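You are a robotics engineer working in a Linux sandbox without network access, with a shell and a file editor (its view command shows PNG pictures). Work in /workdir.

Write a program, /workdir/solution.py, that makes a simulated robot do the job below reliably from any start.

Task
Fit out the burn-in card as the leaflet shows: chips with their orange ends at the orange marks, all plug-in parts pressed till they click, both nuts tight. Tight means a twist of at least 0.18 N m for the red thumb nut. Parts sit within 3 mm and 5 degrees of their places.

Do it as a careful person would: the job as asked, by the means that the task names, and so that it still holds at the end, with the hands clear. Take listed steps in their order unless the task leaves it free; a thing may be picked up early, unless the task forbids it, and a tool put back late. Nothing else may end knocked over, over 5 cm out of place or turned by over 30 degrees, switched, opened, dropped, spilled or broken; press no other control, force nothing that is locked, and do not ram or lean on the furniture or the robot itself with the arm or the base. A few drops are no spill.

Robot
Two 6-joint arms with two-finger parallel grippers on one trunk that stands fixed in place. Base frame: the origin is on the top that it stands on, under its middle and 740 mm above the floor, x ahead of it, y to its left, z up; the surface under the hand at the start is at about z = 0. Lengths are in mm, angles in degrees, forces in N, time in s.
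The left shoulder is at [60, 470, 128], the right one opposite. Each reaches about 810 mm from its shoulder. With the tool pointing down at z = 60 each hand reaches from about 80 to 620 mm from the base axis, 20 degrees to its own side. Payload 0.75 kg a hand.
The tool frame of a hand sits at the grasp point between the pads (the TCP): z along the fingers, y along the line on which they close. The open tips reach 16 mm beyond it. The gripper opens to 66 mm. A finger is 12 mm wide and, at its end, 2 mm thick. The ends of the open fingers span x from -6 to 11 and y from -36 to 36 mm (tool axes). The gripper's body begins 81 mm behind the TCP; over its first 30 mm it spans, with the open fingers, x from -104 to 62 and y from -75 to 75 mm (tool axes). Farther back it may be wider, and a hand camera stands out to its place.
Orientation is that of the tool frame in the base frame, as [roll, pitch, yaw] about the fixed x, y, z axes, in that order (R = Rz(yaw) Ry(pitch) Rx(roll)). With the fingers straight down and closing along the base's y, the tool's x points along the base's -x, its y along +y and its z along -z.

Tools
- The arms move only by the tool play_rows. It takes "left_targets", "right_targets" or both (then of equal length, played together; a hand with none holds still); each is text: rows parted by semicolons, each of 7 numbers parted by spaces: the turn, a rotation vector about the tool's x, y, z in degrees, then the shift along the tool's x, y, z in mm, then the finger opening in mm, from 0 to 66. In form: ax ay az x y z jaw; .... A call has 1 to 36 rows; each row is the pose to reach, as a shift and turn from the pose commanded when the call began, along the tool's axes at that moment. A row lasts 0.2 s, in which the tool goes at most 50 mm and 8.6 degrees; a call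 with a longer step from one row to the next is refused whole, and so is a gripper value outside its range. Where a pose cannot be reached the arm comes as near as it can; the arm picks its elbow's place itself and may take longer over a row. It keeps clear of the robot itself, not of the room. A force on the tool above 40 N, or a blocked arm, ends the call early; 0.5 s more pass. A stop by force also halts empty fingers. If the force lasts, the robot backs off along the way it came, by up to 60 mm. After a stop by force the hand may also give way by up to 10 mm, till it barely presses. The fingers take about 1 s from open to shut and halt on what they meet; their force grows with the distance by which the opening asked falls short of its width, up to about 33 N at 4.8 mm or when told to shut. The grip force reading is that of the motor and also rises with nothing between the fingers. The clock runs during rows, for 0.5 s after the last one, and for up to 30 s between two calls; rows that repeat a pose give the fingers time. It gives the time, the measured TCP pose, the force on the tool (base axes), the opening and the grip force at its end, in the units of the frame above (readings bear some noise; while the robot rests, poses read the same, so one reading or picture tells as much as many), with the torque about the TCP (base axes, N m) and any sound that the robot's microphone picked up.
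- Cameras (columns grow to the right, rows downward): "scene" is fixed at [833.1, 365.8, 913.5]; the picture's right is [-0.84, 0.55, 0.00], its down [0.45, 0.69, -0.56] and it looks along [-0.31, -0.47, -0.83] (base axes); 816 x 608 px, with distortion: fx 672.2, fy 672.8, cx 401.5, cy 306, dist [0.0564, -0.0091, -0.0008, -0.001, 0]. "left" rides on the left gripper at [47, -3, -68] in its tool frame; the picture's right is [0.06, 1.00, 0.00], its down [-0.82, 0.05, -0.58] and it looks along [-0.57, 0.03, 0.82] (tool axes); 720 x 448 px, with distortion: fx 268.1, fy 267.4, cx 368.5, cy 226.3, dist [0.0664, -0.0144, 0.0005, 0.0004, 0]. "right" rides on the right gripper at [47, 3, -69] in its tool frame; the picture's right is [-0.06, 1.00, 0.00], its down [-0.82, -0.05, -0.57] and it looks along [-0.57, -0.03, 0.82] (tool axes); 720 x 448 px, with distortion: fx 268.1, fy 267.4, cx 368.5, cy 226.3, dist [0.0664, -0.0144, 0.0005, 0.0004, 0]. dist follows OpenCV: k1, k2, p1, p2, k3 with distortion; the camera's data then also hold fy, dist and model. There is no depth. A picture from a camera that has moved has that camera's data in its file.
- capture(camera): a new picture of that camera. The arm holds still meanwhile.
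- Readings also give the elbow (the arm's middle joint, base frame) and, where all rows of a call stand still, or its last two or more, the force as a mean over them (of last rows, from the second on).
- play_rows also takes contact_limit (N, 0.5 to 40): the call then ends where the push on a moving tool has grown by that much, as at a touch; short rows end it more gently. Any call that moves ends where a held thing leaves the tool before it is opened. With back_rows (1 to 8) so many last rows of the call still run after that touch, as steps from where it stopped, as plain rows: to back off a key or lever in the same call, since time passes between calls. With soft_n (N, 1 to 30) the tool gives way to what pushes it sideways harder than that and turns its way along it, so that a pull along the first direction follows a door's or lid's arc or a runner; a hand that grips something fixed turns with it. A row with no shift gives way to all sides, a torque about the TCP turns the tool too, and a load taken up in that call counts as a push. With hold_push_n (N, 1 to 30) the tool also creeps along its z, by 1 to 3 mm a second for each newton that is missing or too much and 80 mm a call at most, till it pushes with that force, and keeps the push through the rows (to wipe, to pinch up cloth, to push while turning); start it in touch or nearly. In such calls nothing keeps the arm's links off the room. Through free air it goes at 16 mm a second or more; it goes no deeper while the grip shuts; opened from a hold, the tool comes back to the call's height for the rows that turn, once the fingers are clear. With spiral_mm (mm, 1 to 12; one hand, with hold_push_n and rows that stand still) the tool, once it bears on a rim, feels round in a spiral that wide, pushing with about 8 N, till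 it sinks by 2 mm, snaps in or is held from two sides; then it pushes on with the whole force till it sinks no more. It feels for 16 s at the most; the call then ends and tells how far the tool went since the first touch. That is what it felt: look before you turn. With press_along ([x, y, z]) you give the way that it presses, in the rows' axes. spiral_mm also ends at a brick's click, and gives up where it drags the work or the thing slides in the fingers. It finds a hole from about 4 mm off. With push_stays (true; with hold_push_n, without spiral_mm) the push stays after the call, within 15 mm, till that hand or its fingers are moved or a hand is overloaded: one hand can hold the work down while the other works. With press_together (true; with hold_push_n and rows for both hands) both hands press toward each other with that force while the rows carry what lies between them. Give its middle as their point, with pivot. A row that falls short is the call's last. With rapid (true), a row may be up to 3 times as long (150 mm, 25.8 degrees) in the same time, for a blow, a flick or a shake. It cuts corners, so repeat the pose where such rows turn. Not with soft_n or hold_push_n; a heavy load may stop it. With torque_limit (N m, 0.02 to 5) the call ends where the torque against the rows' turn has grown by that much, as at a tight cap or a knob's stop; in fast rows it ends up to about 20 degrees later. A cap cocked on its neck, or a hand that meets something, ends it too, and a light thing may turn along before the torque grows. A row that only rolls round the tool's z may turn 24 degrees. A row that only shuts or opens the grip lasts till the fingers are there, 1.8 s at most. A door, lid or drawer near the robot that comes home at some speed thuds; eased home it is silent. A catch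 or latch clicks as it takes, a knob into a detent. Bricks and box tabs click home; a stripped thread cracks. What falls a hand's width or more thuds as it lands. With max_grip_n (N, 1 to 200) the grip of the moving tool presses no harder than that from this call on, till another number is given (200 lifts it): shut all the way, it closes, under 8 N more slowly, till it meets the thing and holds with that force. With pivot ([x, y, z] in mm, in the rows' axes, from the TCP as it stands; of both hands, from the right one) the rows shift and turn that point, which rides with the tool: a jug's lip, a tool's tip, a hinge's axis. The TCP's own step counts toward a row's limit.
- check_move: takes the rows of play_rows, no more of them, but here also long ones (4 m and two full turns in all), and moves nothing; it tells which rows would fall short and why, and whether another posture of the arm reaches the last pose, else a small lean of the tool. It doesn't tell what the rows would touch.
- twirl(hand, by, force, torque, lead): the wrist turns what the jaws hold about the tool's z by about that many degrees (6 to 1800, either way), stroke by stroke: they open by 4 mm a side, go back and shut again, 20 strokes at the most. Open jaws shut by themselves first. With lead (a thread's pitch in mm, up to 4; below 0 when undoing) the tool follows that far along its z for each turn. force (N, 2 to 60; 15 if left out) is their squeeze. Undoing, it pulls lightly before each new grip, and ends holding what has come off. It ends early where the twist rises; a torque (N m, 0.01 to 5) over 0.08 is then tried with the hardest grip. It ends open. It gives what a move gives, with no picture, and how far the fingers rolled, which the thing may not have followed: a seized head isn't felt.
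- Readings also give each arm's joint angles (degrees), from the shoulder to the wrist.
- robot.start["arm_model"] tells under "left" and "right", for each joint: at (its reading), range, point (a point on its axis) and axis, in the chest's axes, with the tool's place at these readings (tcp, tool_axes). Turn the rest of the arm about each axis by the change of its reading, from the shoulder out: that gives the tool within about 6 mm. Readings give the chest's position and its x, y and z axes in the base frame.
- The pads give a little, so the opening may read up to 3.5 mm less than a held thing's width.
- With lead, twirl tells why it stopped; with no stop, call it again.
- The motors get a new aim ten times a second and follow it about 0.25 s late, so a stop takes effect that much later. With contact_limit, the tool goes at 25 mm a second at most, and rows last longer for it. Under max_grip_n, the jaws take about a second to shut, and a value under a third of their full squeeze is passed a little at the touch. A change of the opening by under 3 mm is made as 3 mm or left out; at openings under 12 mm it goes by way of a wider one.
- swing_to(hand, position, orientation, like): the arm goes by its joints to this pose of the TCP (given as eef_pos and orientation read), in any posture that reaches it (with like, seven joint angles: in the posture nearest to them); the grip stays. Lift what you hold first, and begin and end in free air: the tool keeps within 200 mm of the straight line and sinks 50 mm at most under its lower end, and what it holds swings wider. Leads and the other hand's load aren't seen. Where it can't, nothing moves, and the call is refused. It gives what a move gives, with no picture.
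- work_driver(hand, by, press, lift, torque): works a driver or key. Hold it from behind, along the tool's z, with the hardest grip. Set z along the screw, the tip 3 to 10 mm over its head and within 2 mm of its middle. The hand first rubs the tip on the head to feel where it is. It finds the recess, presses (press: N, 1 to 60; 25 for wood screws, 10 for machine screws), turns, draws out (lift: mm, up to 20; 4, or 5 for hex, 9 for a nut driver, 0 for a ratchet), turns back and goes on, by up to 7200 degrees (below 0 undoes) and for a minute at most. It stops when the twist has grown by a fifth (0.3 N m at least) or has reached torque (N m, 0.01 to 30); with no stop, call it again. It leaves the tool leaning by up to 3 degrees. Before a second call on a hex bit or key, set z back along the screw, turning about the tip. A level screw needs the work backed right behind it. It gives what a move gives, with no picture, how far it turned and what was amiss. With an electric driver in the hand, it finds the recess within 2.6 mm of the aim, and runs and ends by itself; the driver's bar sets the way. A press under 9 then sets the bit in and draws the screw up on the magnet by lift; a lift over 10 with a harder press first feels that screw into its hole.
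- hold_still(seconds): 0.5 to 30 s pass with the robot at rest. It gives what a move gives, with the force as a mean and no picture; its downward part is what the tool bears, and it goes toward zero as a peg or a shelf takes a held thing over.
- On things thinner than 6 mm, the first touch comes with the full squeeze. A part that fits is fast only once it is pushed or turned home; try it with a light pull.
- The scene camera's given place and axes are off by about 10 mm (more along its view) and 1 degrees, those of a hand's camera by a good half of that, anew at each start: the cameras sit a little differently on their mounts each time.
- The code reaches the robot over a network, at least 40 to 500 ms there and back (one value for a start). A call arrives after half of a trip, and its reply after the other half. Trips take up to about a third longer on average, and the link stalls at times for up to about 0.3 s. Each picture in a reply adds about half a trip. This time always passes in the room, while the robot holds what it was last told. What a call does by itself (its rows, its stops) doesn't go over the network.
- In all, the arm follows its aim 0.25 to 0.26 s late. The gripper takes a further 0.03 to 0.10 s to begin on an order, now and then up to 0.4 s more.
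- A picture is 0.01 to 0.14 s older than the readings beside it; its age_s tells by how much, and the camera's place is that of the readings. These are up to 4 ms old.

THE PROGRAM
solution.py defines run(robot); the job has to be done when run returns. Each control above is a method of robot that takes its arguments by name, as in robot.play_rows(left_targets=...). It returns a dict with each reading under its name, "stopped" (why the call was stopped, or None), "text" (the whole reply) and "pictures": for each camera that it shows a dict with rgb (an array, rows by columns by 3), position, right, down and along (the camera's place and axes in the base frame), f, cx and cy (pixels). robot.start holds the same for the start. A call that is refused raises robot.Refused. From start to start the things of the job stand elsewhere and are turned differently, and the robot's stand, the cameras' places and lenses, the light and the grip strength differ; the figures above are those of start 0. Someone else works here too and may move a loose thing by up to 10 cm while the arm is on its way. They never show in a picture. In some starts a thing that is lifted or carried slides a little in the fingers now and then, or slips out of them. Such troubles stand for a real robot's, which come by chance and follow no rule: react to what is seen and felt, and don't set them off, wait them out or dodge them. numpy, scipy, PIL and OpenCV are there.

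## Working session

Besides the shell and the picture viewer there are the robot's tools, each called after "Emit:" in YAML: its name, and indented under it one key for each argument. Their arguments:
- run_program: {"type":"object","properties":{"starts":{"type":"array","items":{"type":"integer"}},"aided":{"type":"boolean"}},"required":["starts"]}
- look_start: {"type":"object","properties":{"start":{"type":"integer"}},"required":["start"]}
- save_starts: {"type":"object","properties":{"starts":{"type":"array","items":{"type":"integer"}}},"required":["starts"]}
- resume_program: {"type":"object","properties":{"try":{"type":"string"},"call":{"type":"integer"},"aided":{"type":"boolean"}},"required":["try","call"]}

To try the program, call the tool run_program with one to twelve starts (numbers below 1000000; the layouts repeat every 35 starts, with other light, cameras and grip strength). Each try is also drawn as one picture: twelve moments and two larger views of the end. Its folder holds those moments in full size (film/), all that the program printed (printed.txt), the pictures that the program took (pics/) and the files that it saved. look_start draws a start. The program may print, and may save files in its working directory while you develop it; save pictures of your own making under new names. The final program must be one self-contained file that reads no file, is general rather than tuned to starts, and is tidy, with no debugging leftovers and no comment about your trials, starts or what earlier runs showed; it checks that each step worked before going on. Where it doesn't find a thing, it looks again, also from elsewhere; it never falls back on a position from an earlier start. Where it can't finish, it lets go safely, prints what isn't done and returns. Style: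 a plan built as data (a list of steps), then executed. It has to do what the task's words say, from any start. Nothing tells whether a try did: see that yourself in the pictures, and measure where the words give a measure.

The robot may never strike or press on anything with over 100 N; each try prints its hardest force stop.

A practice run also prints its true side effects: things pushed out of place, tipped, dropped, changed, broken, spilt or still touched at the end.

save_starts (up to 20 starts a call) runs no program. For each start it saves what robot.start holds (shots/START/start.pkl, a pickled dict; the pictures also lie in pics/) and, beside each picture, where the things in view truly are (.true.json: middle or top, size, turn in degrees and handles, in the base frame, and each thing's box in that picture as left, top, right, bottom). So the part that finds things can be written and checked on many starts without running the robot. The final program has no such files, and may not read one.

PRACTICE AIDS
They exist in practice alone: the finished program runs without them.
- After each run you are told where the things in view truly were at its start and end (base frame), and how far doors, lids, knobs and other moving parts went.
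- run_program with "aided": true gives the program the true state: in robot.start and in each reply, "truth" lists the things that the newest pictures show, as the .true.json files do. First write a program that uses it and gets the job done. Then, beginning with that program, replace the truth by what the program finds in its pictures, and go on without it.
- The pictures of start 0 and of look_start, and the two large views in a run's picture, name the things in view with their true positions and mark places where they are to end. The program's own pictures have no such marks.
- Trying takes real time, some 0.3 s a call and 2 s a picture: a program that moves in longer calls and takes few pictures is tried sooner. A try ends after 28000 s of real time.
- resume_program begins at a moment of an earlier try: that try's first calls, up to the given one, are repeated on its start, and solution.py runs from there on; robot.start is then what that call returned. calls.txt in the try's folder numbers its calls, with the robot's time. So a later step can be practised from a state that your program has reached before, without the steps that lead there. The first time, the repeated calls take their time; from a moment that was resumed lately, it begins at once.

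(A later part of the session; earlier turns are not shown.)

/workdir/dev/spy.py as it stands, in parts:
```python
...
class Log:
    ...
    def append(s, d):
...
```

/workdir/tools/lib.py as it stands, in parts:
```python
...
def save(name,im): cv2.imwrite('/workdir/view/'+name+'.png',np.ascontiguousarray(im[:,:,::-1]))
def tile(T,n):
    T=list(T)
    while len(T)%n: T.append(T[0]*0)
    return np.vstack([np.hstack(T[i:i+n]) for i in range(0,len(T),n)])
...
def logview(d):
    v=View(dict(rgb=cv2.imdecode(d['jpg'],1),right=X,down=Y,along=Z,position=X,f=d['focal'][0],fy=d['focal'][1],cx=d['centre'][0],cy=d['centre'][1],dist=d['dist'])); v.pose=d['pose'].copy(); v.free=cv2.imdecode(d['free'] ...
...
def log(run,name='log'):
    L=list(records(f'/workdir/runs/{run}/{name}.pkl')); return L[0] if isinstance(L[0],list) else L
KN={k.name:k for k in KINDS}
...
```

View /workdir/view/b.png

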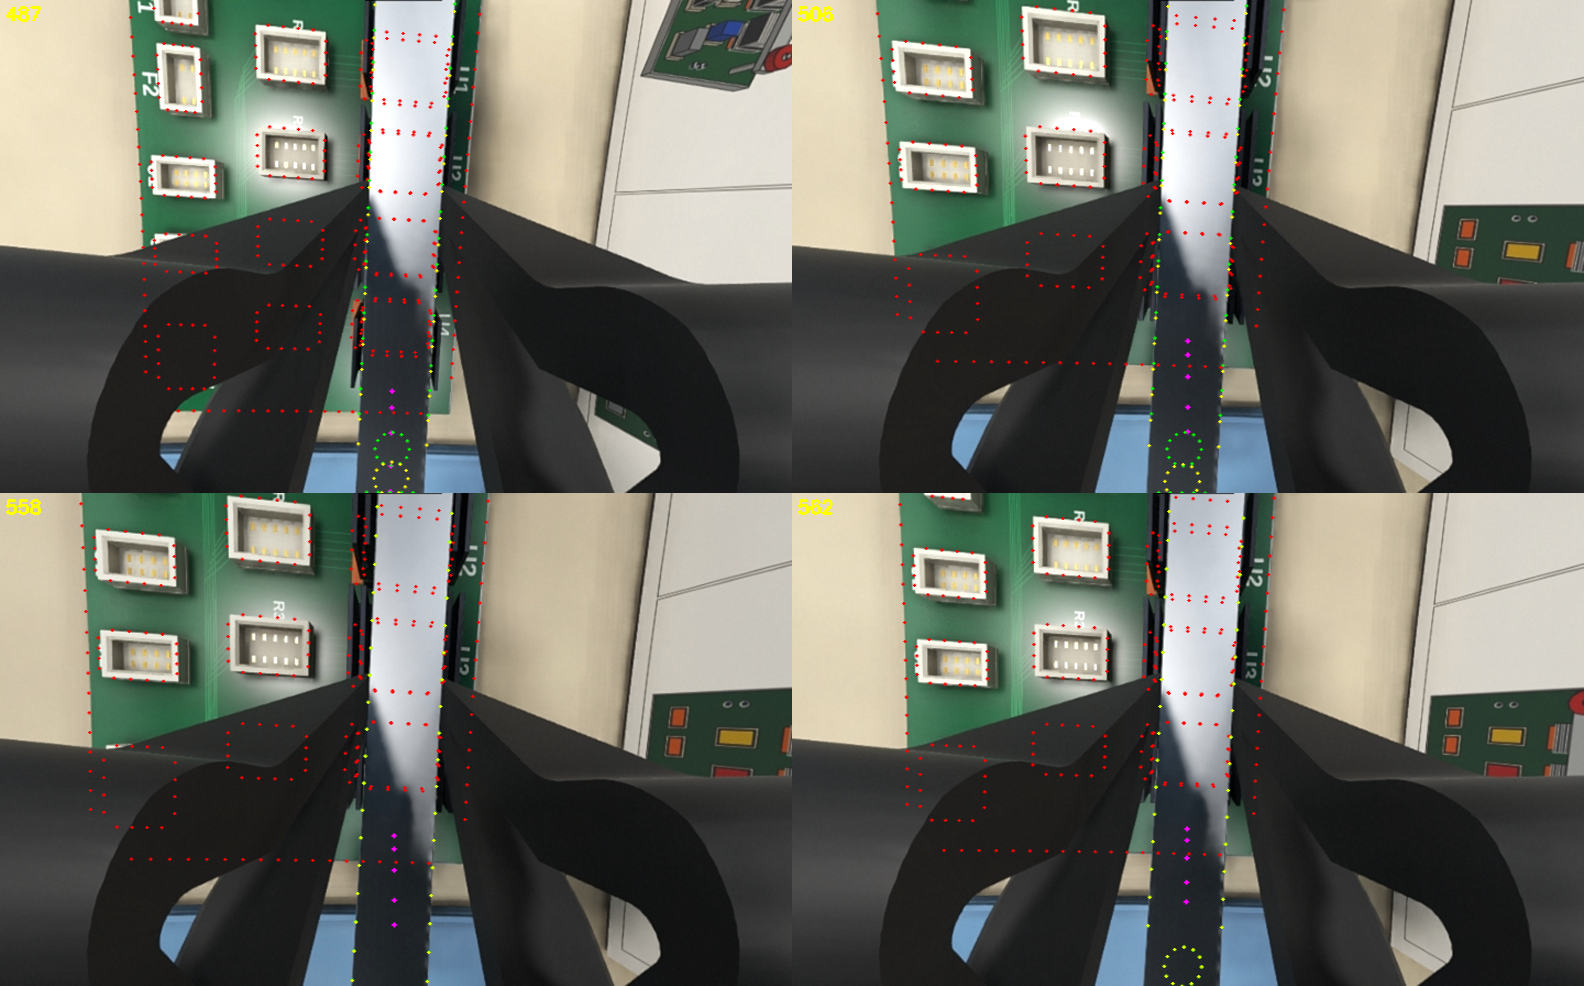

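View /workdir/view/a.png

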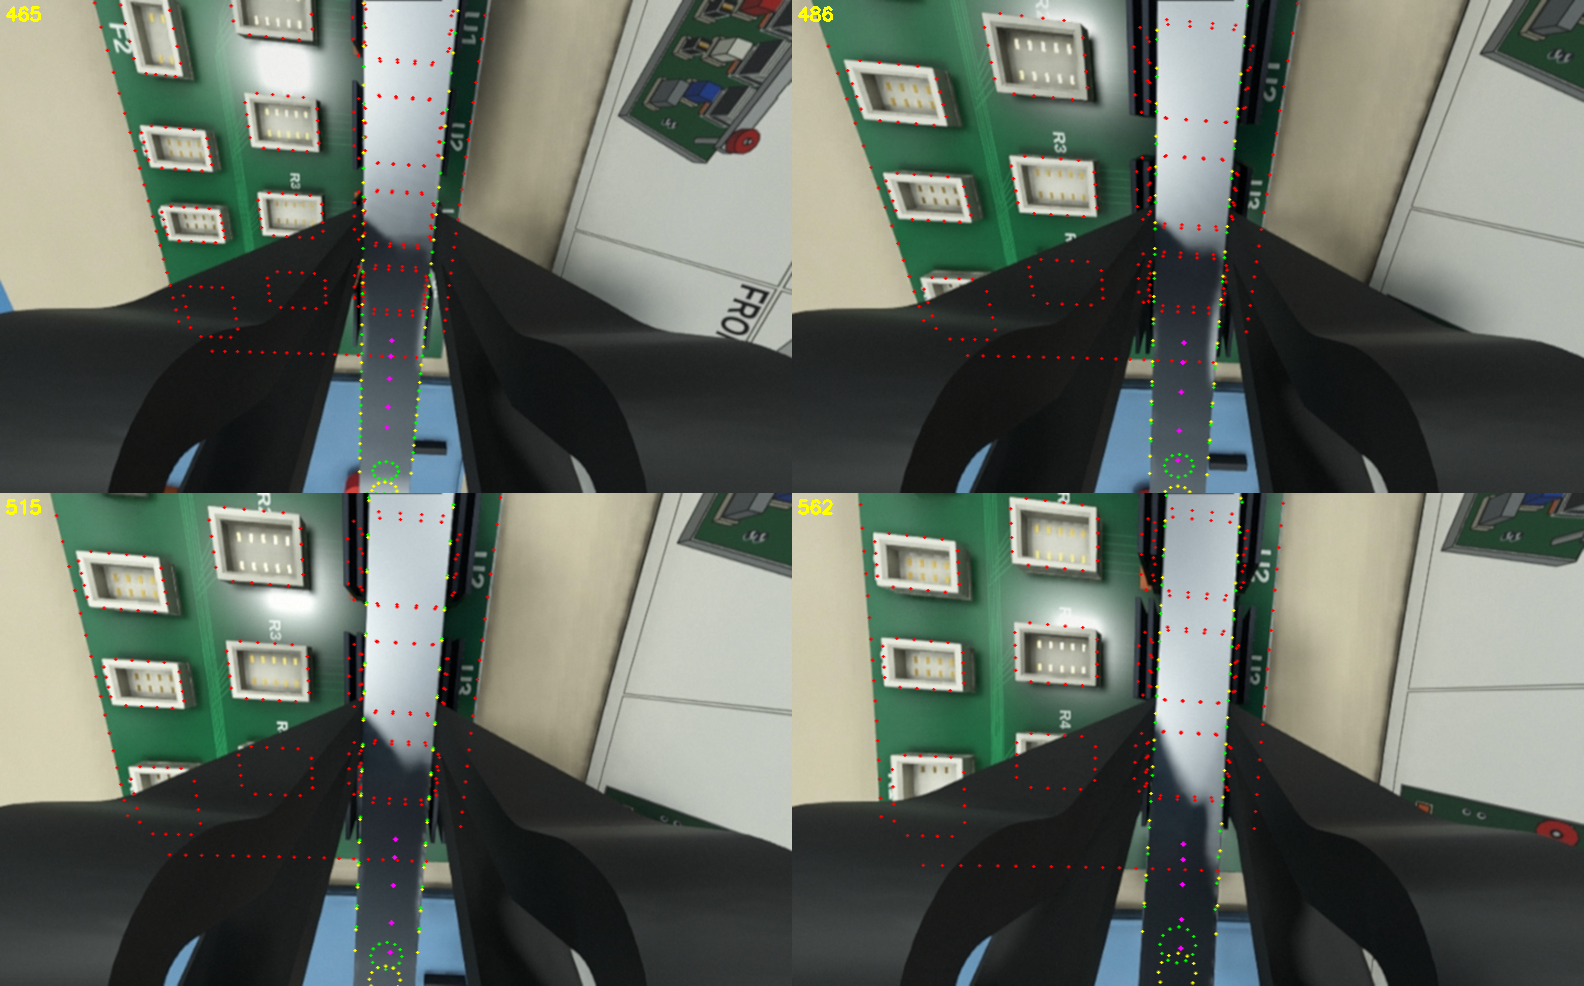

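```bash
cd /workdir/tools; cat > hops.py <<'E'
from lib import *
runs=sys.argv[1:]
out=[]
for run in runs:
    A=log(run); C={d['n']:d for d in log(run,'calls')}; cur=None
    for d in A:
        t=d.get('tag')
        if t=='move' and d['move'] and d['move'][4]:
            cur=dict(run=run,n=d['n'],kind=d['kind'],side=d['move'][0],lean=np.degrees(np.arccos(-(d['move'][3]@d['move'][1])[2,2])),cost=d['move'][5],hops=0,q=None,err=[]); out.append(cur)
        if t=='line' and cur:
            cur['hops']+=1; c=C.get(d['n']) or C.get(d['n']-1) or C.get(d['n']-2); cur['q']=c['q'] if c else cur['q']
        if t=='touch' and cur and 'corner' not in d: cur['err'].append(np.hypot(*d['error'][:2]))
out=[o for o in out if o['q'] is not None]
for lo,hi in ((15,35),(35,45),(45,55),(55,70),(70,90),(90,170)):
    S=[o for o in out if lo<=o['q'][2]<hi and o['kind']!='clamp bar']
    print(lo,hi,len(S),'hops',[o['hops'] for o in S],'err %.2f'%np.mean([e for o in S for e in o['err']]), 'lean %.0f'%np.mean([o['lean'] for o in S]))
for k in KN:
    S=[o for o in out if o['kind']==k]; print(k,[(o['hops'],int(o['q'][2]),int(o['lean'])) for o in S if o['hops']>1 or k=='clamp bar'],len(S))
E
python hops.py $(cd ../runs; ls -d 021_* 022_*)
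```

```text
15 35 1 hops [5] err 0.93 lean 15
35 45 17 hops [1, 2, 1, 1, 3, 2, 2, 1, 1, 1, 1, 1, 1, 1, 2, 1, 3] err 0.77 lean 11
45 55 21 hops [2, 1, 1, 10, 2, 1, 1, 1, 12, 2, 2, 1, 1, 1, 1, 1, 1, 1, 1, 1, 1] err 1.15 lean 12
55 70 46 hops [1, 1, 1, 1, 1, 1, 2, 1, 1, 1, 1, 1, 1, 1, 1, 1, 1, 1, 1, 1, 1, 1, 1, 1, 1, 1, 1, 1, 1, 1, 1, 1, 1, 1, 1, 2, 1, 4, 2, 1, 1, 1, 1, 1, 1, 2] err 0.83 lean 7
70 90 51 hops [1, 1, 1, 1, 2, 1, 1, 1, 1, 1, 1, 1, 1, 1, 1, 1, 1, 1, 1, 1, 1, 1, 1, 1, 1, 1, 1, 1, 1, 1, 1, 1, 1, 1, 1, 1, 1, 1, 1, 1, 1, 1, 1, 1, 1, 1, 1, 1, 1, 1, 1] err 0.76 lean 5
90 170 14 hops [1, 1, 3, 4, 1, 1, 1, 1, 1, 1, 1, 1, 1, 1] err 0.97 lean 10
clamp bar [(1, 78, 0), (12, 53, 14), (2, 54, 14), (1, 78, 0), (1, 66, 0), (1, 78, 0), (7, 31, 14), (1, 60, 14), (3, 64, 29), (1, 59, 29), (4, 74, 29), (10, 71, 44), (4, 86, 14), (6, 96, 14), (12, 100, 14)] 15
chip [(2, 47, 0), (2, 36, 0), (3, 36, 15)] 55
heat sink [(4, 101, 30), (2, 69, 29), (2, 44, 0), (2, 63, 0)] 42
thumb nut [(2, 85, 10), (10, 49, 25), (2, 47, 25), (2, 45, 25), (2, 61, 10)] 14
yellow load module [] 7
red load module [(3, 93, 30)] 5
white load module [(4, 58, 30), (2, 62, 30)] 6
blue load module [] 5
fuse holder [] 8
relay [(2, 35, 15), (3, 36, 14), (2, 37, 15), (5, 34, 15), (12, 52, 30)] 6
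shorting plug [(2, 48, 0)] 2
```

```bash
cd /workdir; for s in 2 9 10 11; do echo "## $s"; grep -E "MISHAP|FORCED|== [a-z]+ .*at|STOP" runs/022_start$s/trace.txt | cut -c1-150 | head -60; done
```

```text
## 2
69 181s == chip at U1
107 252s == chip at U2
148 326s == chip at U3
165 358s STOP play_rows stopped in row 13 (right hand): the held thing left the tool; the commanded pose is now the measured one
165 358s MISHAP the right arm was stopped: stopped in row 13 (right hand): the held thing left the tool; the commanded pose is now the measured one
233 502s == chip at U3
238 513s MISHAP the chip is not where it was
323 720s == chip at U3
337 747s MISHAP the fingers met something beside the chip
369 824s == chip at U3
376 842s MISHAP the chip is not where it was
457 1031s == chip at U4
523 1150s == heat sink at the top of U1
582 1248s == heat sink at the top of U2
634 1332s == heat sink at the top of U3
716 1477s MISHAP the heat sink does not sit right
778 1620s == heat sink at the top of U3
829 1704s == heat sink at the top of U4
898 1822s == check the heat sinks
910 1842s == clamp bar at the studs
1105 2152s MISHAP the left arm cannot reach that far
1189 2332s == clamp bar at the studs
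1225 2391s == thumb nut at S1
1273 2475s == thumb nut at S2
1344 2592s == run the nut at S1 down
1412 2733s == run the nut at S2 down
1504 2912s == tighten the nut at S2
1536 2961s == tighten the nut at S1
1571 3018s == retighten the nut at S2
1596 3061s == retighten the nut at S1
1618 3102s == yellow load module at R1
1686 3228s == red load module at R2
1786 3414s == white load module at R3
1965 3733s MISHAP the white load module does not click into R3
2027 3877s == white load module at R3
2108 4021s == blue load module at R4
2150 4102s == fuse holder at F1
2304 4391s == fuse holder at F2
2450 4656s MISHAP the fuse holder does not line up with its place
## 9
78 191s == chip at U1
103 235s == chip at U2
121 272s FORCED DROP chip [ 522.  -173.1  116.3] [ 48.9 -67.  116.3]
122 274s MISHAP forced drop
191 428s == chip at U2
228 491s == chip at U3
245 526s FORCED DROP chip [419.9 -77.6  59.9] [-54.3  27.2  59.9]
246 528s MISHAP forced drop
316 685s == chip at U3
316 685s MISHAP the chip is not to be found
385 848s == chip at U3
417 916s FORCED DROP chip [ 552.1 -200.7   83.1] [ 79.4 -94.3  83.1]
418 918s MISHAP forced drop
484 1072s == chip at U3
529 1157s MISHAP the chip meets something over its place
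534 1164s FORCED DROP chip [374.9 -73.2  79.2] [-99.4  31.   79.2]
535 1166s MISHAP forced drop
607 1334s == chip at U3
652 1424s MISHAP the chip meets something over its place
730 1589s == chip at U3
766 1661s MISHAP the chip meets something over its place
838 1817s == chip at U4
918 1966s STOP play_rows stopped in row 5 (left hand): the force on the tool passed its limit at 40 N (the readings are from after the stop); the comm
957 2025s STOP play_rows stopped in row 3 (left hand): the force on the tool passed its limit at 40 N (the readings are from after the stop); the comm
1007 2099s STOP play_rows stopped in row 3 (left hand): the force on the tool passed its limit at 40 N (the readings are from after the stop); the com
1030 2137s STOP play_rows stopped in row 4 (left hand): the force on the tool passed its limit at 40 N (the readings are from after the stop); the com
1032 2141s MISHAP the chip does not click into U4
1092 2279s == chip at U4
1098 2298s MISHAP the chip is not where it was
1162 2452s == chip at U4
1168 2472s MISHAP the chip is not where it was
1226 2608s == chip at U4
1232 2627s MISHAP the chip is not where it was
## 10
73 210s == chip at U1
92 255s FORCED DROP chip [ 358.9 -106.    80. ] [-30.1 -85.9  80. ]
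93 257s MISHAP forced drop
157 402s == chip at U1
202 491s == chip at U2
219 533s FORCED DROP chip [332.6 -43.3  55.4] [-57.  -23.5  55.4]
220 534s MISHAP forced drop
284 682s == chip at U2
320 752s MISHAP the chip meets something over its place
396 918s == chip at U2
433 987s MISHAP the chip meets something over its place
502 1131s == chip at U2
546 1212s MISHAP the chip meets something over its place
613 1353s == chip at U2
653 1428s MISHAP the chip meets something over its place
720 1570s == chip at U3
737 1605s FORCED DROP chip [354.3 -43.6  66.2] [-35.3 -23.6  66.2]
738 1607s MISHAP forced drop
812 1778s == chip at U3
875 1900s == chip at U4
875 1900s MISHAP the chip is not to be found
945 2076s == chip at U4
945 2076s MISHAP the chip is not to be found
1022 2263s == chip at U4
1022 2263s MISHAP the chip is not to be found
1087 2425s == chip at U4
1087 2425s MISHAP the chip is not to be found
## 11
89 219s == chip at U1
118 273s == chip at U2
150 325s == chip at U3
183 379s == chip at U4
236 467s == heat sink at the top of U1
254 499s FORCED DROP heat sink [ 433.2 -194.3  127.1] [-50.  -79.8 127.1]
255 501s MISHAP forced drop
267 525s == heat sink at the top of U1
294 568s FORCED DROP heat sink [ 456.7 -202.3  127.7] [-26.5 -87.7 127.7]
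295 570s MISHAP forced drop
307 595s == heat sink at the top of U1
341 645s == heat sink at the top of U2
375 700s == heat sink at the top of U3
414 762s == heat sink at the top of U4
433 796s FORCED DROP heat sink [ 512.8 -219.5   65.3] [  29.6 -104.9   65.3]
434 798s MISHAP forced drop
449 830s == heat sink at the top of U4
500 916s == check the heat sinks
508 924s == clamp bar at the studs
525 962s FORCED DROP clamp bar [ 428.5 -114.2  115.9] [-54.9   0.3 115.9]
526 964s MISHAP forced drop
575 1078s == clamp bar at the studs
580 1090s MISHAP the clamp bar is not where it was
620 1185s == clamp bar at the studs
624 1192s MISHAP the clamp bar is not where it was
642 1230s == clamp bar at the studs
647 1244s MISHAP the clamp bar is not where it was
693 1343s == clamp bar at the studs
698 1354s MISHAP the clamp bar is not where it was
745 1460s == thumb nut at S1
763 1494s FORCED DROP thumb nut [472.5   0.6 114.8] [-11.  115.2 114.8]
764 1496s MISHAP forced drop
772 1510s == thumb nut at S1
851 1647s FORCED DROP thumb nut [ 417.7 -197.2  107.3] [-65.5 -82.7 107.3]
852 1649s MISHAP forced drop
861 1664s == thumb nut at S1
867 1678s MISHAP the thumb nut is not where it was
880 1708s == thumb nut at S1
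912 1774s FORCED DROP thumb nut [474.4 138.3  56.4] [ -9.4 252.9  56.4]
913 1775s MISHAP forced drop
939 1820s == thumb nut at S1
965 1878s FORCED DROP thumb nut [463.3 235.9  69.3] [-20.6 350.4  69.3]
966 1880s MISHAP forced drop
983 1915s == thumb nut at S1
997 1951s MISHAP the thumb nut is not where it was
1004 1967s == thumb nut at S1
1104 2165s MISHAP the card is not where it was
1126 2204s == thumb nut at S1
1181 2295s == thumb nut at S2
1187 2306s MISHAP no hand can get at the thumb nut
1188 2310s == thumb nut at S2
1195 2331s MISHAP the thumb nut is not where it was
1209 2366s == thumb nut at S2
1213 2375s MISHAP no hand can get at the thumb nut
1214 2378s == thumb nut at S2
1220 2391s MISHAP no hand can get at the thumb nut
```

```bash
cd /workdir; sed -n '/^165 /,/^457 /p' runs/022_start2/trace.txt | grep -v TEXT | cut -c1-170 | head -70; cd tools; python - <<'E'
from lib import *
for run,a,b in (('022_start2',165,460),('022_start9',246,320),('022_start10',220,285)):
    print(run)
    last=None
    for d in log(run):
        if d['tag'] in('view','scene') and a<=d['n']<=b:
            t=[(t['centre'],t.get('tilt')) for t in d['truth'] if 'chip' in t['name']]
            if t!=last: print(d['n'],d['who'],t)
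            last=t
E
```

```text
165 358s STOP play_rows stopped in row 13 (right hand): the held thing left the tool; the commanded pose is now the measured one
165 358s MISHAP the right arm was stopped: stopped in row 13 (right hand): the held thing left the tool; the commanded pose is now the measured one
165 358s == recover
233 502s == chip at U3
238 513s   refit chip n2 m0.00 tilt1 [ 554.2 -408.7   13.3] moved 0
238 513s MISHAP the chip is not where it was
238 513s == recover
245 527s   note what=found kind=chip at=[ 567.4 -349.7   13.5] score=88.9 kept=True
267 577s   refit chip n2 m0.31 tilt9 [398.5  19.9  30.8] moved 22
270 587s   refit chip n3 m0.32 tilt4 [399.   15.5  29.7] moved 21
270 587s   note what=found kind=chip at=[415.2  11.6  42.1] score=43.3 kept=False
275 600s   refit chip n2 m0.25 tilt2 [403.9  64.5  32.7] moved 22
278 611s   refit chip n3 m0.33 tilt2 [402.7  66.3  29.4] moved 26
278 611s   note what=found kind=chip at=[417.5  54.1  46.8] score=36.6 kept=False
323 720s == chip at U3
328 730s   refit chip n2 m0.99 tilt1 [ 567.2 -349.8   13.2] moved 0
328 730s   label kind=chip sharpness=[ 1.8 -1.7 -1.7  1.8] contrast=[10.  0.  0.  0.]
328 730s move chip [ 567.2 -349.7   14.3] z [ 0. -0.  1.] right w25 [0. 0. 2.] 0>0 c0.7 final
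337 747s   note what=pick error=[ 0.7  0.6  2.8  0.2 -0.8  0.3] depth=6.6
337 747s MISHAP the fingers met something beside the chip
337 747s == recover
360 798s   refit chip n2 m0.43 tilt2 [402.1  65.   32.6] moved 24
362 804s   refit chip n3 m0.35 tilt1 [397.5  66.9  29.7] moved 30
362 804s   note what=found kind=chip at=[418.4  54.1  46.2] score=42.4 kept=False
367 818s   refit chip n2 m0.34 tilt2 [453.9 -59.2  35.5] moved 1
369 824s   refit chip n3 m0.51 tilt1 [454.1 -59.4  36.1] moved 0
369 824s   note what=found kind=chip at=[454.1 -59.4  36.1] score=40.9 kept=True
369 824s == chip at U3
373 832s   refit chip n2 m0.36 tilt1 [454.  -59.3  35.6] moved 1
376 842s   refit chip n3 m0.42 tilt2 [453.7 -59.   36.1] moved 1
376 842s MISHAP the chip is not where it was
376 842s == recover
401 902s   refit chip n2 m0.42 tilt3 [403.4  64.8  33.1] moved 26
403 907s   refit chip n3 m0.32 tilt4 [398.   66.6  30.2] moved 32
403 907s   note what=found kind=chip at=[421.1  53.4  48. ] score=48.6 kept=False
407 915s   refit chip n2 m0.30 tilt5 [402.3  16.   35.1] moved 18
410 925s   refit chip n3 m0.33 tilt3 [406.1  15.2  29.8] moved 18
410 925s   note what=found kind=chip at=[416.2   9.6  43.7] score=33.9 kept=False
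457 1031s == chip at U4
022_start2
172 look_at [([530.0, -421.0, 16.0], 0), ([428.0, -73.0, 36.0], 90), ([370.0, -45.0, 32.0], 0), ([370.0, -95.0, 32.0], 0)]
236 look_at [([543.0, -362.0, 16.0], 0), ([428.0, -73.0, 36.0], 90), ([370.0, -45.0, 32.0], 0), ([370.0, -95.0, 32.0], 0)]
022_start9
251 look_at [([420.0, -95.0, 34.0], 0), ([420.0, -195.0, 32.0], 0), ([420.0, -145.0, 32.0], 0), ([510.0, -144.0, 34.0], 144)]
022_start10
225 look_at [([370.0, -45.0, 34.0], 0), ([408.0, -356.0, 16.0], 0), ([370.0, -95.0, 32.0], 0), ([482.0, -87.0, 39.0], 0)]
```

```bash
cd /workdir; cat src/30_view.py
```

```text
# ---------------------------------------------------------------- pictures and edges


def ramp(value, low, high):
    return np.clip((value - low) / (high - low), 0, 1)


def colour_maps(rgb):
    """How much each pixel looks like each colour, from 0 to 100. The beige table sets the white balance."""
    logs = np.log(rgb + 8)
    u, v = logs[..., 0] - logs[..., 1], logs[..., 2] - logs[..., 1]
    table = (np.abs(u - .02) < .08) & (np.abs(v + .13) < .08) & (rgb[..., 1] > 130)
    if table.sum() > 5000:
        u, v = u - np.median(u[table]) + .02, v - np.median(v[table]) - .13
    hue, strength, light = np.degrees(np.arctan2(v, u)), np.hypot(u, v), rgb.max(2)
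    bluish = (v + .13 - u + .02) / .63  # 0 on the table, 1 on a tray
    plain = ramp(np.abs(u + v + .08), .2, .12) * ramp(bluish, .1, .2) * ramp(bluish, .8, .62)
    dark = cv2.morphologyEx(ramp(light, 90, 55) * ramp(strength, .65, .45), cv2.MORPH_CLOSE, np.ones((5, 5)))
    maps = {"red": ramp(strength, .2, .45) * ramp(np.abs(hue), 36, 24),
            "orange": ramp(strength, .35, .6) * ramp(np.abs(hue + 54), 22, 15),
            "yellow": ramp(strength, .3, .55) * ramp(np.abs(hue + 87), 19, 12),
            "blue": ramp(v, .32, .48) * ramp(v + .5 * u, .14, .24) * ramp(u, 0, -.15),
            "drab": np.maximum(dark, plain),
            "table": ramp(np.hypot(u - .02, v + .13), .11, .07) * ramp(light, 90, 120),
            "dark": ramp(light, 130, 90),
            "chip": np.maximum(ramp(bluish, .8, .5) * ramp(u, -.25, -.15), dark)}
    return {name: (100 * value).astype(np.uint8) for name, value in maps.items()}


class View:
    """A picture with its lens and the best known pose of its camera."""

    def __init__(self, picture):
        self.rgb = np.ascontiguousarray(picture["rgb"][..., :3])
        self.smooth = cv2.GaussianBlur(self.rgb.astype(np.float32), (0, 0), .7)
        self.free = np.ones(self.rgb.shape[:2], np.uint8)
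        self.pose = frame(picture["right"], picture["down"], picture["along"], picture["position"])
        self.focal = np.array([picture["f"], picture.get("fy", picture["f"])], float)
        self.centre = np.array([picture["cx"], picture["cy"]], float)
        self.dist = np.array(picture.get("dist", np.zeros(5)), float)
        self.q = self.opening = None  # of the arm that carries the camera
        self.colours = {}

    @property
    def eye(self):
        return self.pose[:3, 3]

    def project(self, points):
        """Pixels of points; those far outside the field of view stay outside the picture."""
        local = carry(inv(self.pose), points)
        plane = local[..., :2] / np.maximum(local[..., 2:], 1e-3)
        x, y = plane[..., 0], plane[..., 1]
        k1, k2, p1, p2, k3 = self.dist
        r2 = np.minimum(x * x + y * y, 3.)
        x, y = np.clip(x, -1.7, 1.7), np.clip(y, -1.7, 1.7)
        skew = np.stack([2 * p1 * x * y + p2 * (r2 + 2 * x * x), p1 * (r2 + 2 * y * y) + 2 * p2 * x * y], -1)
        bent = plane * (1 + r2 * (k1 + r2 * (k2 + r2 * k3)))[..., None] + skew
        return np.clip(bent * self.focal + self.centre, -2e4, 2e4)

    def rays(self, pixels):
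        plane = (np.asarray(pixels, float) - self.centre) / self.focal
        plane = cv2.undistortPoints(plane.reshape(-1, 1, 2), np.eye(3), self.dist).reshape(plane.shape)
        return np.concatenate([plane, np.ones(plane.shape[:-1] + (1,))], -1) @ self.pose[:3, :3].T

    def at_height(self, pixels, z):
        rays = self.rays(pixels)
        return self.eye + rays * ((z - self.eye[2]) / np.minimum(rays[..., 2:], -1e-3))

    def sample(self, pixels, image=None, nearest=False):
        image = self.smooth if image is None else image
        grid = np.asarray(pixels, np.float32)
        flat = grid.reshape(-1, grid.shape[-2] if grid.ndim > 1 else 1, 2)
        out = cv2.remap(image, flat, None, cv2.INTER_NEAREST if nearest else cv2.INTER_LINEAR)
        return out.reshape(grid.shape[:-1] + image.shape[2:])

    def shows(self, points):
        return self.sample(self.project(points), self.free, nearest=True) > 0

    def unmasked(self, pose):
        view = copy.copy(self)
        view.pose, view.free = pose, np.ones_like(self.free)
        return view

    def without(self, solids, margin=0):
        """The same picture with the pixels of these solids left out, and so many more around them."""
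        view = copy.copy(self)
        view.free = self.free.copy()
        for solid in solids:
            if carry(inv(self.pose), solid)[:, 2].min() > 5:
                cv2.fillConvexPoly(view.free, self.outline(solid), 0, shift=4)
                cv2.polylines(view.free, [self.outline(solid)], True, 0, 2 * margin + 1, shift=4)
        return view

    def likeness(self, colour):
        if not self.colours:
            self.colours.update(colour_maps(self.smooth))
        return self.colours[colour]

    def tinted(self, colour):
        """The same picture in grey, bright where it has that colour."""
        view = copy.copy(self)
        view.smooth = cv2.cvtColor(self.likeness(colour), cv2.COLOR_GRAY2RGB).astype(np.float32)
        return view

    def outline(self, points):
        """Convex outline of points, in sixteenths of a pixel."""
        return cv2.convexHull(np.round(self.project(points) * 16).astype(np.int32))


@dataclass
class Edges:
    """Points on a model's edges. Where `tint` is set, that mix of colours falls towards `outward`."""
    points: np.ndarray
    along: np.ndarray
    outward: np.ndarray
    tint: np.ndarray

    @staticmethod
    def line(start, end, outward, count, tint=(0, 0, 0), trim=.85):
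        start, end = np.asarray(start, float), np.asarray(end, float)
        steps = .5 + trim * ((np.arange(count) + .5) / count - .5)
        rows = [np.tile(np.asarray(v, float), (count, 1)) for v in (unit(end - start), outward, tint)]
        return Edges(start + steps[:, None] * (end - start), *rows)

    @staticmethod
    def join(pieces):
        return Edges(*(np.concatenate(c) for c in zip(*((e.points, e.along, e.outward, e.tint) for e in pieces))))

    def moved(self, pose):
        spin = pose[:3, :3].T
        return Edges(carry(pose, self.points), self.along @ spin, self.outward @ spin, self.tint)

    def only(self, keep):
        return Edges(self.points[keep], self.along[keep], self.outward[keep], self.tint[keep])


def seek_edges(view, edges, radius):
    """Searches across each edge point. Gives image normals, offsets in pixels, strengths and visibility."""
    pixels = view.project(edges.points)
    along = unit(view.project(edges.points + .3 * edges.along) - pixels)
    normal = along[:, ::-1] * (-1, 1)
    normal *= np.where(((view.project(edges.points + .3 * edges.outward) - pixels) * normal).sum(1) < 0, -1, 1)[:, None]
    steps = np.arange(-radius - 1, radius + 1.01, .5)
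    across = pixels[:, None] + normal[:, None] * steps[:, None]
    profile = sum(view.sample(across + k * along[:, None]) for k in (-1.5, 0, 1.5)) / 3
    free = view.sample(across, view.free, nearest=True) > 0
    fall = profile[:, :-2] - profile[:, 2:]
    response = np.where(edges.tint.any(1)[:, None], (fall * edges.tint[:, None]).sum(2), np.linalg.norm(fall, axis=2))
    before, peak, after = response[:, :-2], response[:, 1:-1], response[:, 2:]
    steps = steps[2:-2]
    score = np.where((peak >= before) & (peak >= after) & free[:, :-4] & free[:, 4:], peak, 0)
    best = np.arange(len(pixels)), (score * np.exp(-.5 * (steps / radius) ** 2)).argmax(1)
    curve = np.minimum(before[best] - 2 * peak[best] + after[best], -1e-6)
    found = steps[best[1]] + np.clip(.25 * (before[best] - after[best]) / curve, -.5, .5)
    middle = len(steps) // 2 + 2
    return normal, found, score[best], free[:, middle - 2:middle + 3].all(1)


def edge_support(view, edges, moves):
    """How clearly a picture shows each edge point after each move: up to 1, and about 0 in clutter or out of sight."""
    pixels = view.project(carry(moves, edges.points))
    along = 1.6 * unit(view.project(carry(moves, edges.points + .3 * edges.along)) - pixels)
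    across, lengthwise = (np.linalg.norm(view.sample(pixels + step) - view.sample(pixels - step), axis=-1)
                          for step in (along[..., ::-1] * (-1, 1), along))
    return (across - lengthwise) / (across + lengthwise + 12) * view.sample(pixels, view.free, nearest=True)


@dataclass
class Fit:
    pose: np.ndarray
    information: np.ndarray
    hits: int
    seen: int

    @property
    def share(self):
        return self.hits / max(self.seen, 1)


def fit_edges(views, model, pose, spread, radii, least=3., prior=None):
    """Fits the pose of a model, given as model(eye) -> Edges in its own frame, to pictures.

    `spread` tells how far each of the six nudges from `prior` (the start, if left out) is likely to go.
    """
    prior = pose if prior is None else prior
    stiffness = np.diag(1 / np.asarray(spread, float) ** 2) if np.ndim(spread) == 1 else np.linalg.inv(spread)
    information, hits, seen = np.zeros((6, 6)), 0, 0
    for radius in radii:
        rows, gaps, seen = [np.zeros((0, 6))], [np.zeros(0)], 0
        for view in views:
            edges = model(carry(inv(pose), view.eye)).moved(pose)
            edges = edges.only(view.shows(edges.points)) if len(edges.points) else edges
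            if not len(edges.points):
                continue
            normal, found, strength, visible = seek_edges(view, edges, radius)
            good = visible & (strength > least)
            points = edges.points[good]
            slope = view.project(points[:, None] + .05 * np.eye(3)) - view.project(points)[:, None]
            slope = (slope * normal[good][:, None]).sum(2) / .05
            rows.append(np.hstack([slope, np.radians(np.cross(points - pose[:3, 3], slope))]))
            gaps.append(found[good])
            seen += visible.sum()
        rows, gaps = np.vstack(rows), np.concatenate(gaps)
        strayed, step, noise = offset(prior, pose), np.zeros(6), max(.5, radius / 4)
        for _ in range(5):
            weights = 1 / (noise ** 2 + (gaps - rows @ step) ** 2)
            information = rows.T @ (rows * weights[:, None])
            step = np.linalg.solve(information + stiffness, rows.T @ (weights * gaps) - stiffness @ strayed)
        pose = nudge(pose, step)
        hits = int((np.abs(gaps - rows @ step) < .8).sum())
    return Fit(pose, information, hits, int(seen))
```

```bash
cd /workdir/tools; python - <<'E'
from lib import *
T=[]
for run,ns,pts in (('022_start2',(172,174,176),[(-0,0)]),('022_start9',(251,253,255),[]),('022_start10',(225,227,229),[])):
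    L={d['n']:d for d in log(run) if d['tag']=='view'}
    for n in ns:
        k=min(L,key=lambda k:abs(k-n)); v=logview(L[k]); print(run,k,L[k]['who2'],L[k]['who3'])
        im=v.rgb.copy(); cv2.putText(im,run[4:]+' '+str(k),(5,20),0,.6,(255,255,0),2); T.append(im[40:330,110:640])
save('a',tile(T,3))
E
```

```text
022_start2 172 search recover
022_start2 172 search recover
022_start2 176 search recover
022_start9 251 search recover
022_start9 251 search recover
022_start9 255 search recover
022_start10 225 search recover
022_start10 225 search recover
022_start10 229 search recover
```

View /workdir/view/a.png

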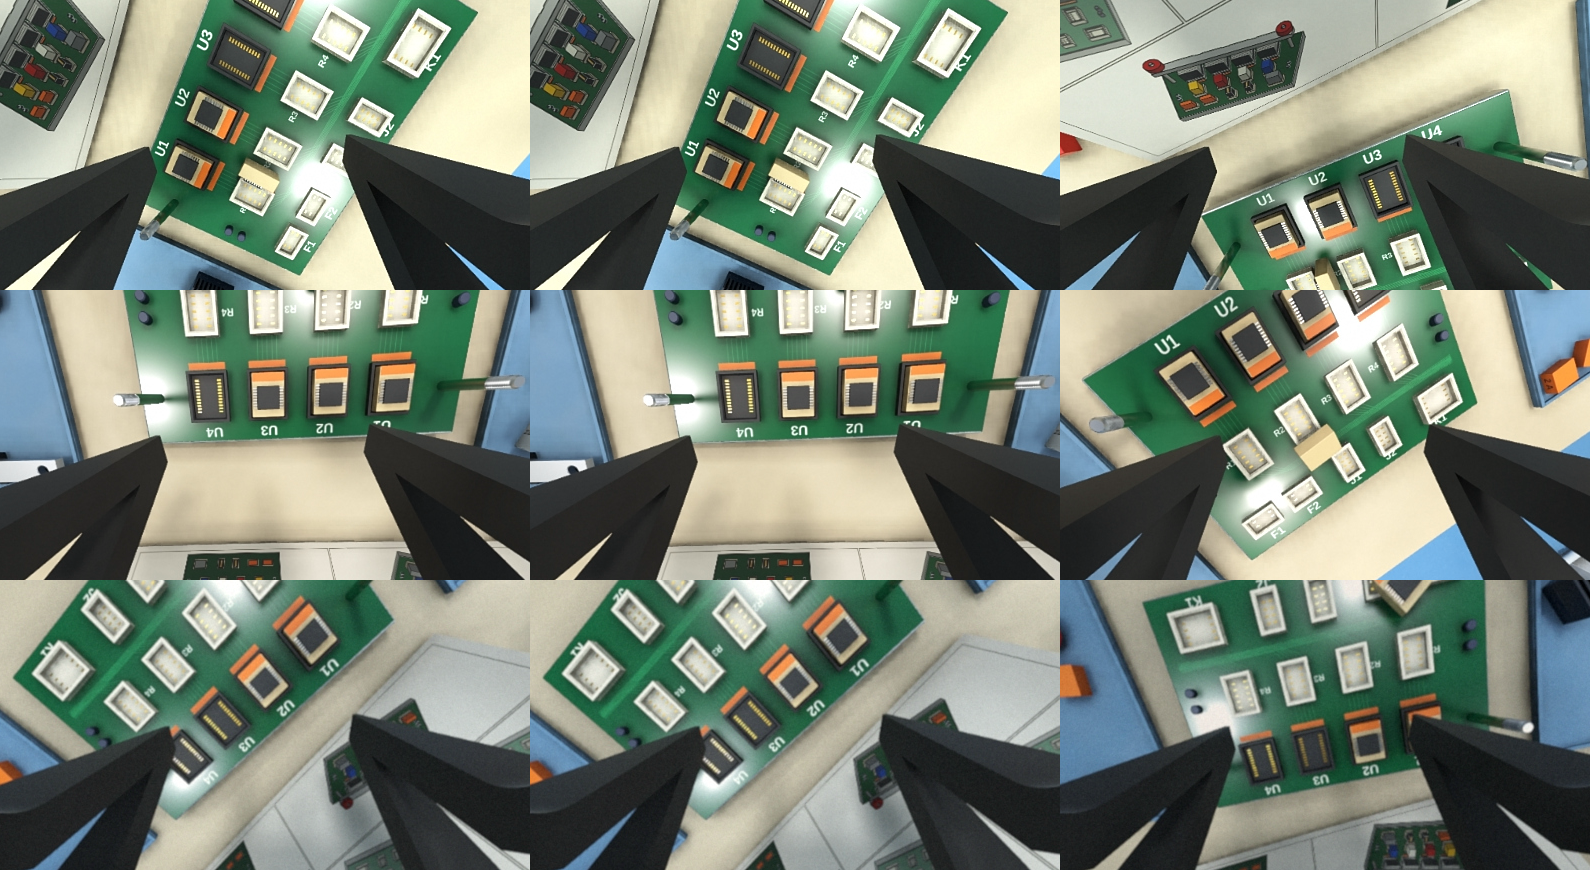

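```bash
cd /workdir; sed -n '/== relay at K1/,/== shorting plug at J2/p' runs/022_start0/trace.txt | grep -v TEXT | cut -c1-170 | head -75
```

```text
1460 2552s == relay at K1
1465 2569s   refit relay n2 m0.67 tilt1 [614.4  30.4  18.5] moved 1
1465 2569s   label kind=relay sharpness=[ 1.1  0.3  0.6 -0.7] contrast=[16.  1.  2.  0.]
1465 2569s move relay [614.4  30.4  18.8] z [-0.2  1.  -0. ] left w30 [0. 3. 2.] 60>30 c3.9 [431.  52.  25.]
1474 2586s   note what=pick error=[-0.9  0.5 -1.9  0.1  0.2 -0.1] depth=12.3
1478 2595s   hold [ 0.  -0.   0.1  0.3  0.1 -0.3] [ 3.4  0.1  0.8  0.1 13.3  0. ] [(24, 28), (41, 46)]
1485 2607s   down error=[ 0.8 -0.9  1.1  0.2 -0.2 -0.1] left=1.1
1490 2615s   refit relay n1 m0.65 tilt0 [436.6  58.6  23.6] moved 9
1492 2619s   refit relay n2 m0.61 tilt0 [436.1  58.7  24.5] moved 1
1494 2625s   refit relay n3 m0.63 tilt0 [436.4  58.6  24.6] moved 0
1494 2625s   label kind=relay sharpness=[ 1.8 -1.2  0.8  0.4] contrast=[19.  1.  1.  1.]
1494 2625s move relay [436.4  58.6  25. ] z [-0. -0.  1.] left w22 [-3.  0.  2.] 15>15 c1.8 [325. -36.  17.]
1502 2644s   note what=pick error=[-1.5  0.2  0.1 -0.2 -0.  -0.2] depth=16.3
1507 2656s   hold [ 0.2 -0.  -0.6  0.1 -2.4 -0. ] [ 0.2 -0.  -0.6  0.  -2.5 -0. ] [(45, 46), (44, 46)]
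1513 2667s   down error=[ 1.2 -0.8 -0.6 -0.8 -0.   0.4] left=-0.5
1518 2675s   refit relay n1 m0.59 tilt2 [324.9 -38.1  16.6] moved 2
1520 2680s   refit relay n2 m0.75 tilt0 [325.5 -38.2  16.8] moved 1
1520 2680s move relay [325.5 -38.2  17. ] z [-0.  0.  1.] right w30 [0. 3. 0.] 15>15 c0.6 final
1538 2714s   note what=pick error=[ 1.2  1.2 -0.8  0.5 -0.4 -0.2] depth=18.2
1542 2725s   hold [-0.3  0.3 -0.1  0.2  0.2 -0.2] [-0.3  0.3 -0.1  0.2  0.2 -0.2] [(42, 46), (42, 46)]
1542 2725s   card [-0.8 -0.7 -0.3  0.1 -0.1  0.2] 68 76
1545 2729s   hold [-0.3  0.2 -0.1  0.4  0.5  0.3] [-0.3  0.2 -0.1  0.4  0.5  0.3] [(41, 46), (40, 46)]
1545 2729s   card [-0.9 -0.6 -0.4  0.3 -0.1  0.2] 58 63
1558 2750s   line hop=(0, 0) error=[ 0.8 -0.1  0.5 -0.1 -0.6 -0.2]
1560 2753s   touch below=0.9 error=[-0.2  0.1 -0.9 -0.3 -0.4 -0.1]
1562 2755s   hold [ 0.5  0.4 -0.3 -0.2  2.6 -0. ] [ 0.5  0.3 -0.3  0.1  2.7  0.2] [(34, 46), (34, 46)]
1562 2755s   touch below=3.6 corner=2.3 error=[ 0.1  0.1 -3.6 -0.5 -0.7 -0.1] clicked=False
1563 2758s   press force=14 strayed=[-0.1  0.1 -1.3] read=[-8.8 -8.7 16.4] clicked=False
1564 2759s   press force=18 strayed=[-0.1  0.2 -4.1] read=[-10.2 -10.1  17.2] clicked=True
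1564 2759s   note what=pressed left=0.9 clicked=True
1567 2764s == shorting plug at J1
1572 2783s   refit shorti n2 m0.82 tilt1 [617.9 162.3  14.1] moved 1
1572 2783s   label kind=shorting plug sharpness=[ 0.8 -0.3  1.3 -0. ] contrast=[0. 0. 1. 0.]
1574 2788s   label kind=shorting plug sharpness=[ 0.8 -0.3  1.3  1.1] contrast=[0. 0. 1. 0.]
1576 2796s   label kind=shorting plug sharpness=[ 1.6 -0.3  1.3  1.1] contrast=[0. 0. 1. 0.]
1578 2801s   label kind=shorting plug sharpness=[ 1.6 -0.2  1.3  1.1] contrast=[0. 0. 1. 0.]
1578 2801s move shorting plug [618.  162.4  14.3] z [ 0.9 -0.5  0. ] left w24 [0. 0. 6.] 30>30 c4.5 [500.  188.   14.3]
1598 2839s   note what=pick error=[ 1.6  0.2  1.6 -0.2 -0.7 -0.3] depth=8.8
1602 2846s   hold [-0.  -0.  -0.2  0.1  0.8  0.3] [-0.  -0.  -0.2  0.1  0.8  0.2] [(29, 38), (28, 38)]
1608 2857s   down error=[-0.5  0.5 -0.6 -0.1 -0.  -0.1] left=-0.6
1615 2868s   refit shorti n2 m0.91 tilt1 [499.5 188.8  14.2] moved 0
1615 2868s   label kind=shorting plug sharpness=[ 0.7  0.8  0.5 -0.2] contrast=[9. 0. 0. 0.]
1615 2868s move shorting plug [499.5 188.8  14.3] z [-0.5 -0.9  0. ] left w24 [0. 0. 0.] 45>45 c2.4 [322. -32.  13.]
1623 2884s   note what=pick error=[ 0.2  0.4  1.4 -0.4 -0.2 -0.1] depth=9.8
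1627 2891s   hold [ 0.2  0.1 -0.3  0.3 -0.2 -0.4] [ 0.2  0.1 -0.2  0.3 -0.7 -0.4] [(25, 32), (26, 32)]
1632 2901s   down error=[-1.6  0.6 -0.4 -0.3 -0.   0.1] left=-0.4
1637 2910s   refit shorti n1 m0.85 tilt1 [319.7 -31.   11.5] moved 2
1637 2910s move shorting plug [319.7 -31.   13. ] z [-0.  0.  1.] right w24 [-0. -3. -3.] 0>0 c0.1 final
1656 2948s   note what=pick error=[ 0.  -0.3  0.1  0.2 -0.2  0.1] depth=15.9
1660 2954s   hold [-0.9  0.1  1.1 -0.5  0.1  0.2] [-0.9  0.1  1.2 -0.4  0.2  0.2] [(24, 38), (23, 38)]
1660 2954s   card [-1.5 -0.6 -0.5 -0.1 -0.2  0.1] 63 76
1667 2964s   hold [-0.7  0.1  0.8 -0.3 -0.5  0.3] [  5.2   0.6  -0.6  -0.1 -16.9  -0. ] [(25, 38), (22, 32)]
1667 2964s   card [-1.3 -0.6 -0.3  0.1 -0.1  0.2] 51 64
1675 2976s   hold [-0.7  0.   0.8 -0.4 -0.2  0.4] [-0.7  0.   0.8 -0.3 -0.2  0.4] [(24, 38), (24, 38)]
1675 2976s   card [-1.1 -0.3 -0.4 -0.  -0.2  0.1] 52 67
1681 2983s   hold [ 0.6  0.5 -2.4 -0.1 -0.3 -0.3] [ 0.8  0.6 -2.8 -0.1 -0.9 -0.2] [(22, 38), (21, 38)]
1681 2983s   card [-1.4 -0.4 -0.3  0.  -0.   0.1] 51 63
1688 2995s   line hop=(0, 0) error=[-0.1 -0.3  2.4 -0.  -0.1  0.6]
1690 2999s   touch below=-0.5 error=[-0.3 -0.4  0.5 -0.   0.   0.6]
1692 3000s   hold [ 2.1 -0.5 -4.2 -0.3 -0.2  0.3] [  1.1  -0.4   6.2  -0.2 -15.7   0.1] [(23, 38), (25, 32)]
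1692 3000s   touch below=1.0 corner=-0.8 error=[-0.2 -0.5 -1.   0.1 -0.1  0.5] clicked=False
1700 3012s   hold [ 0.6 -0.2 -1.9 -0.5 -0.5  0.2] [ 0.6 -0.2 -1.9 -0.5 -0.6  0.2] [(21, 38), (21, 38)]
1700 3012s   card [-1.2 -0.5 -0.4 -0.  -0.2  0.2] 49 60
1710 3028s   line hop=(0, 0) error=[ 1.   0.1  4.4 -0.3 -0.2 -0.2]
1713 3034s   touch below=0.7 error=[ 0.2  0.1 -0.7 -0.2  0.3 -0.2]
1715 3036s   hold [ 0.7 -0.2 -1.1 -0.1  0.8  0.2] [ 0.7 -0.2 -1.1 -0.1  0.9  0.2] [(24, 38), (23, 38)]
1715 3036s   touch below=2.2 corner=2.7 error=[ 0.3 -0.2 -2.2 -0.3  0.2 -0.2] clicked=False
1716 3038s   press force=14 strayed=[-0.1 -0.  -0.5] read=[-9.5 -5.8 21.9] clicked=False
1717 3040s   press force=18 strayed=[-0.2  0.  -4. ] read=[ 9.2  4.1 27.8] clicked=True
1717 3040s   note what=pressed left=0.6 clicked=True
1720 3045s == shorting plug at J2
```

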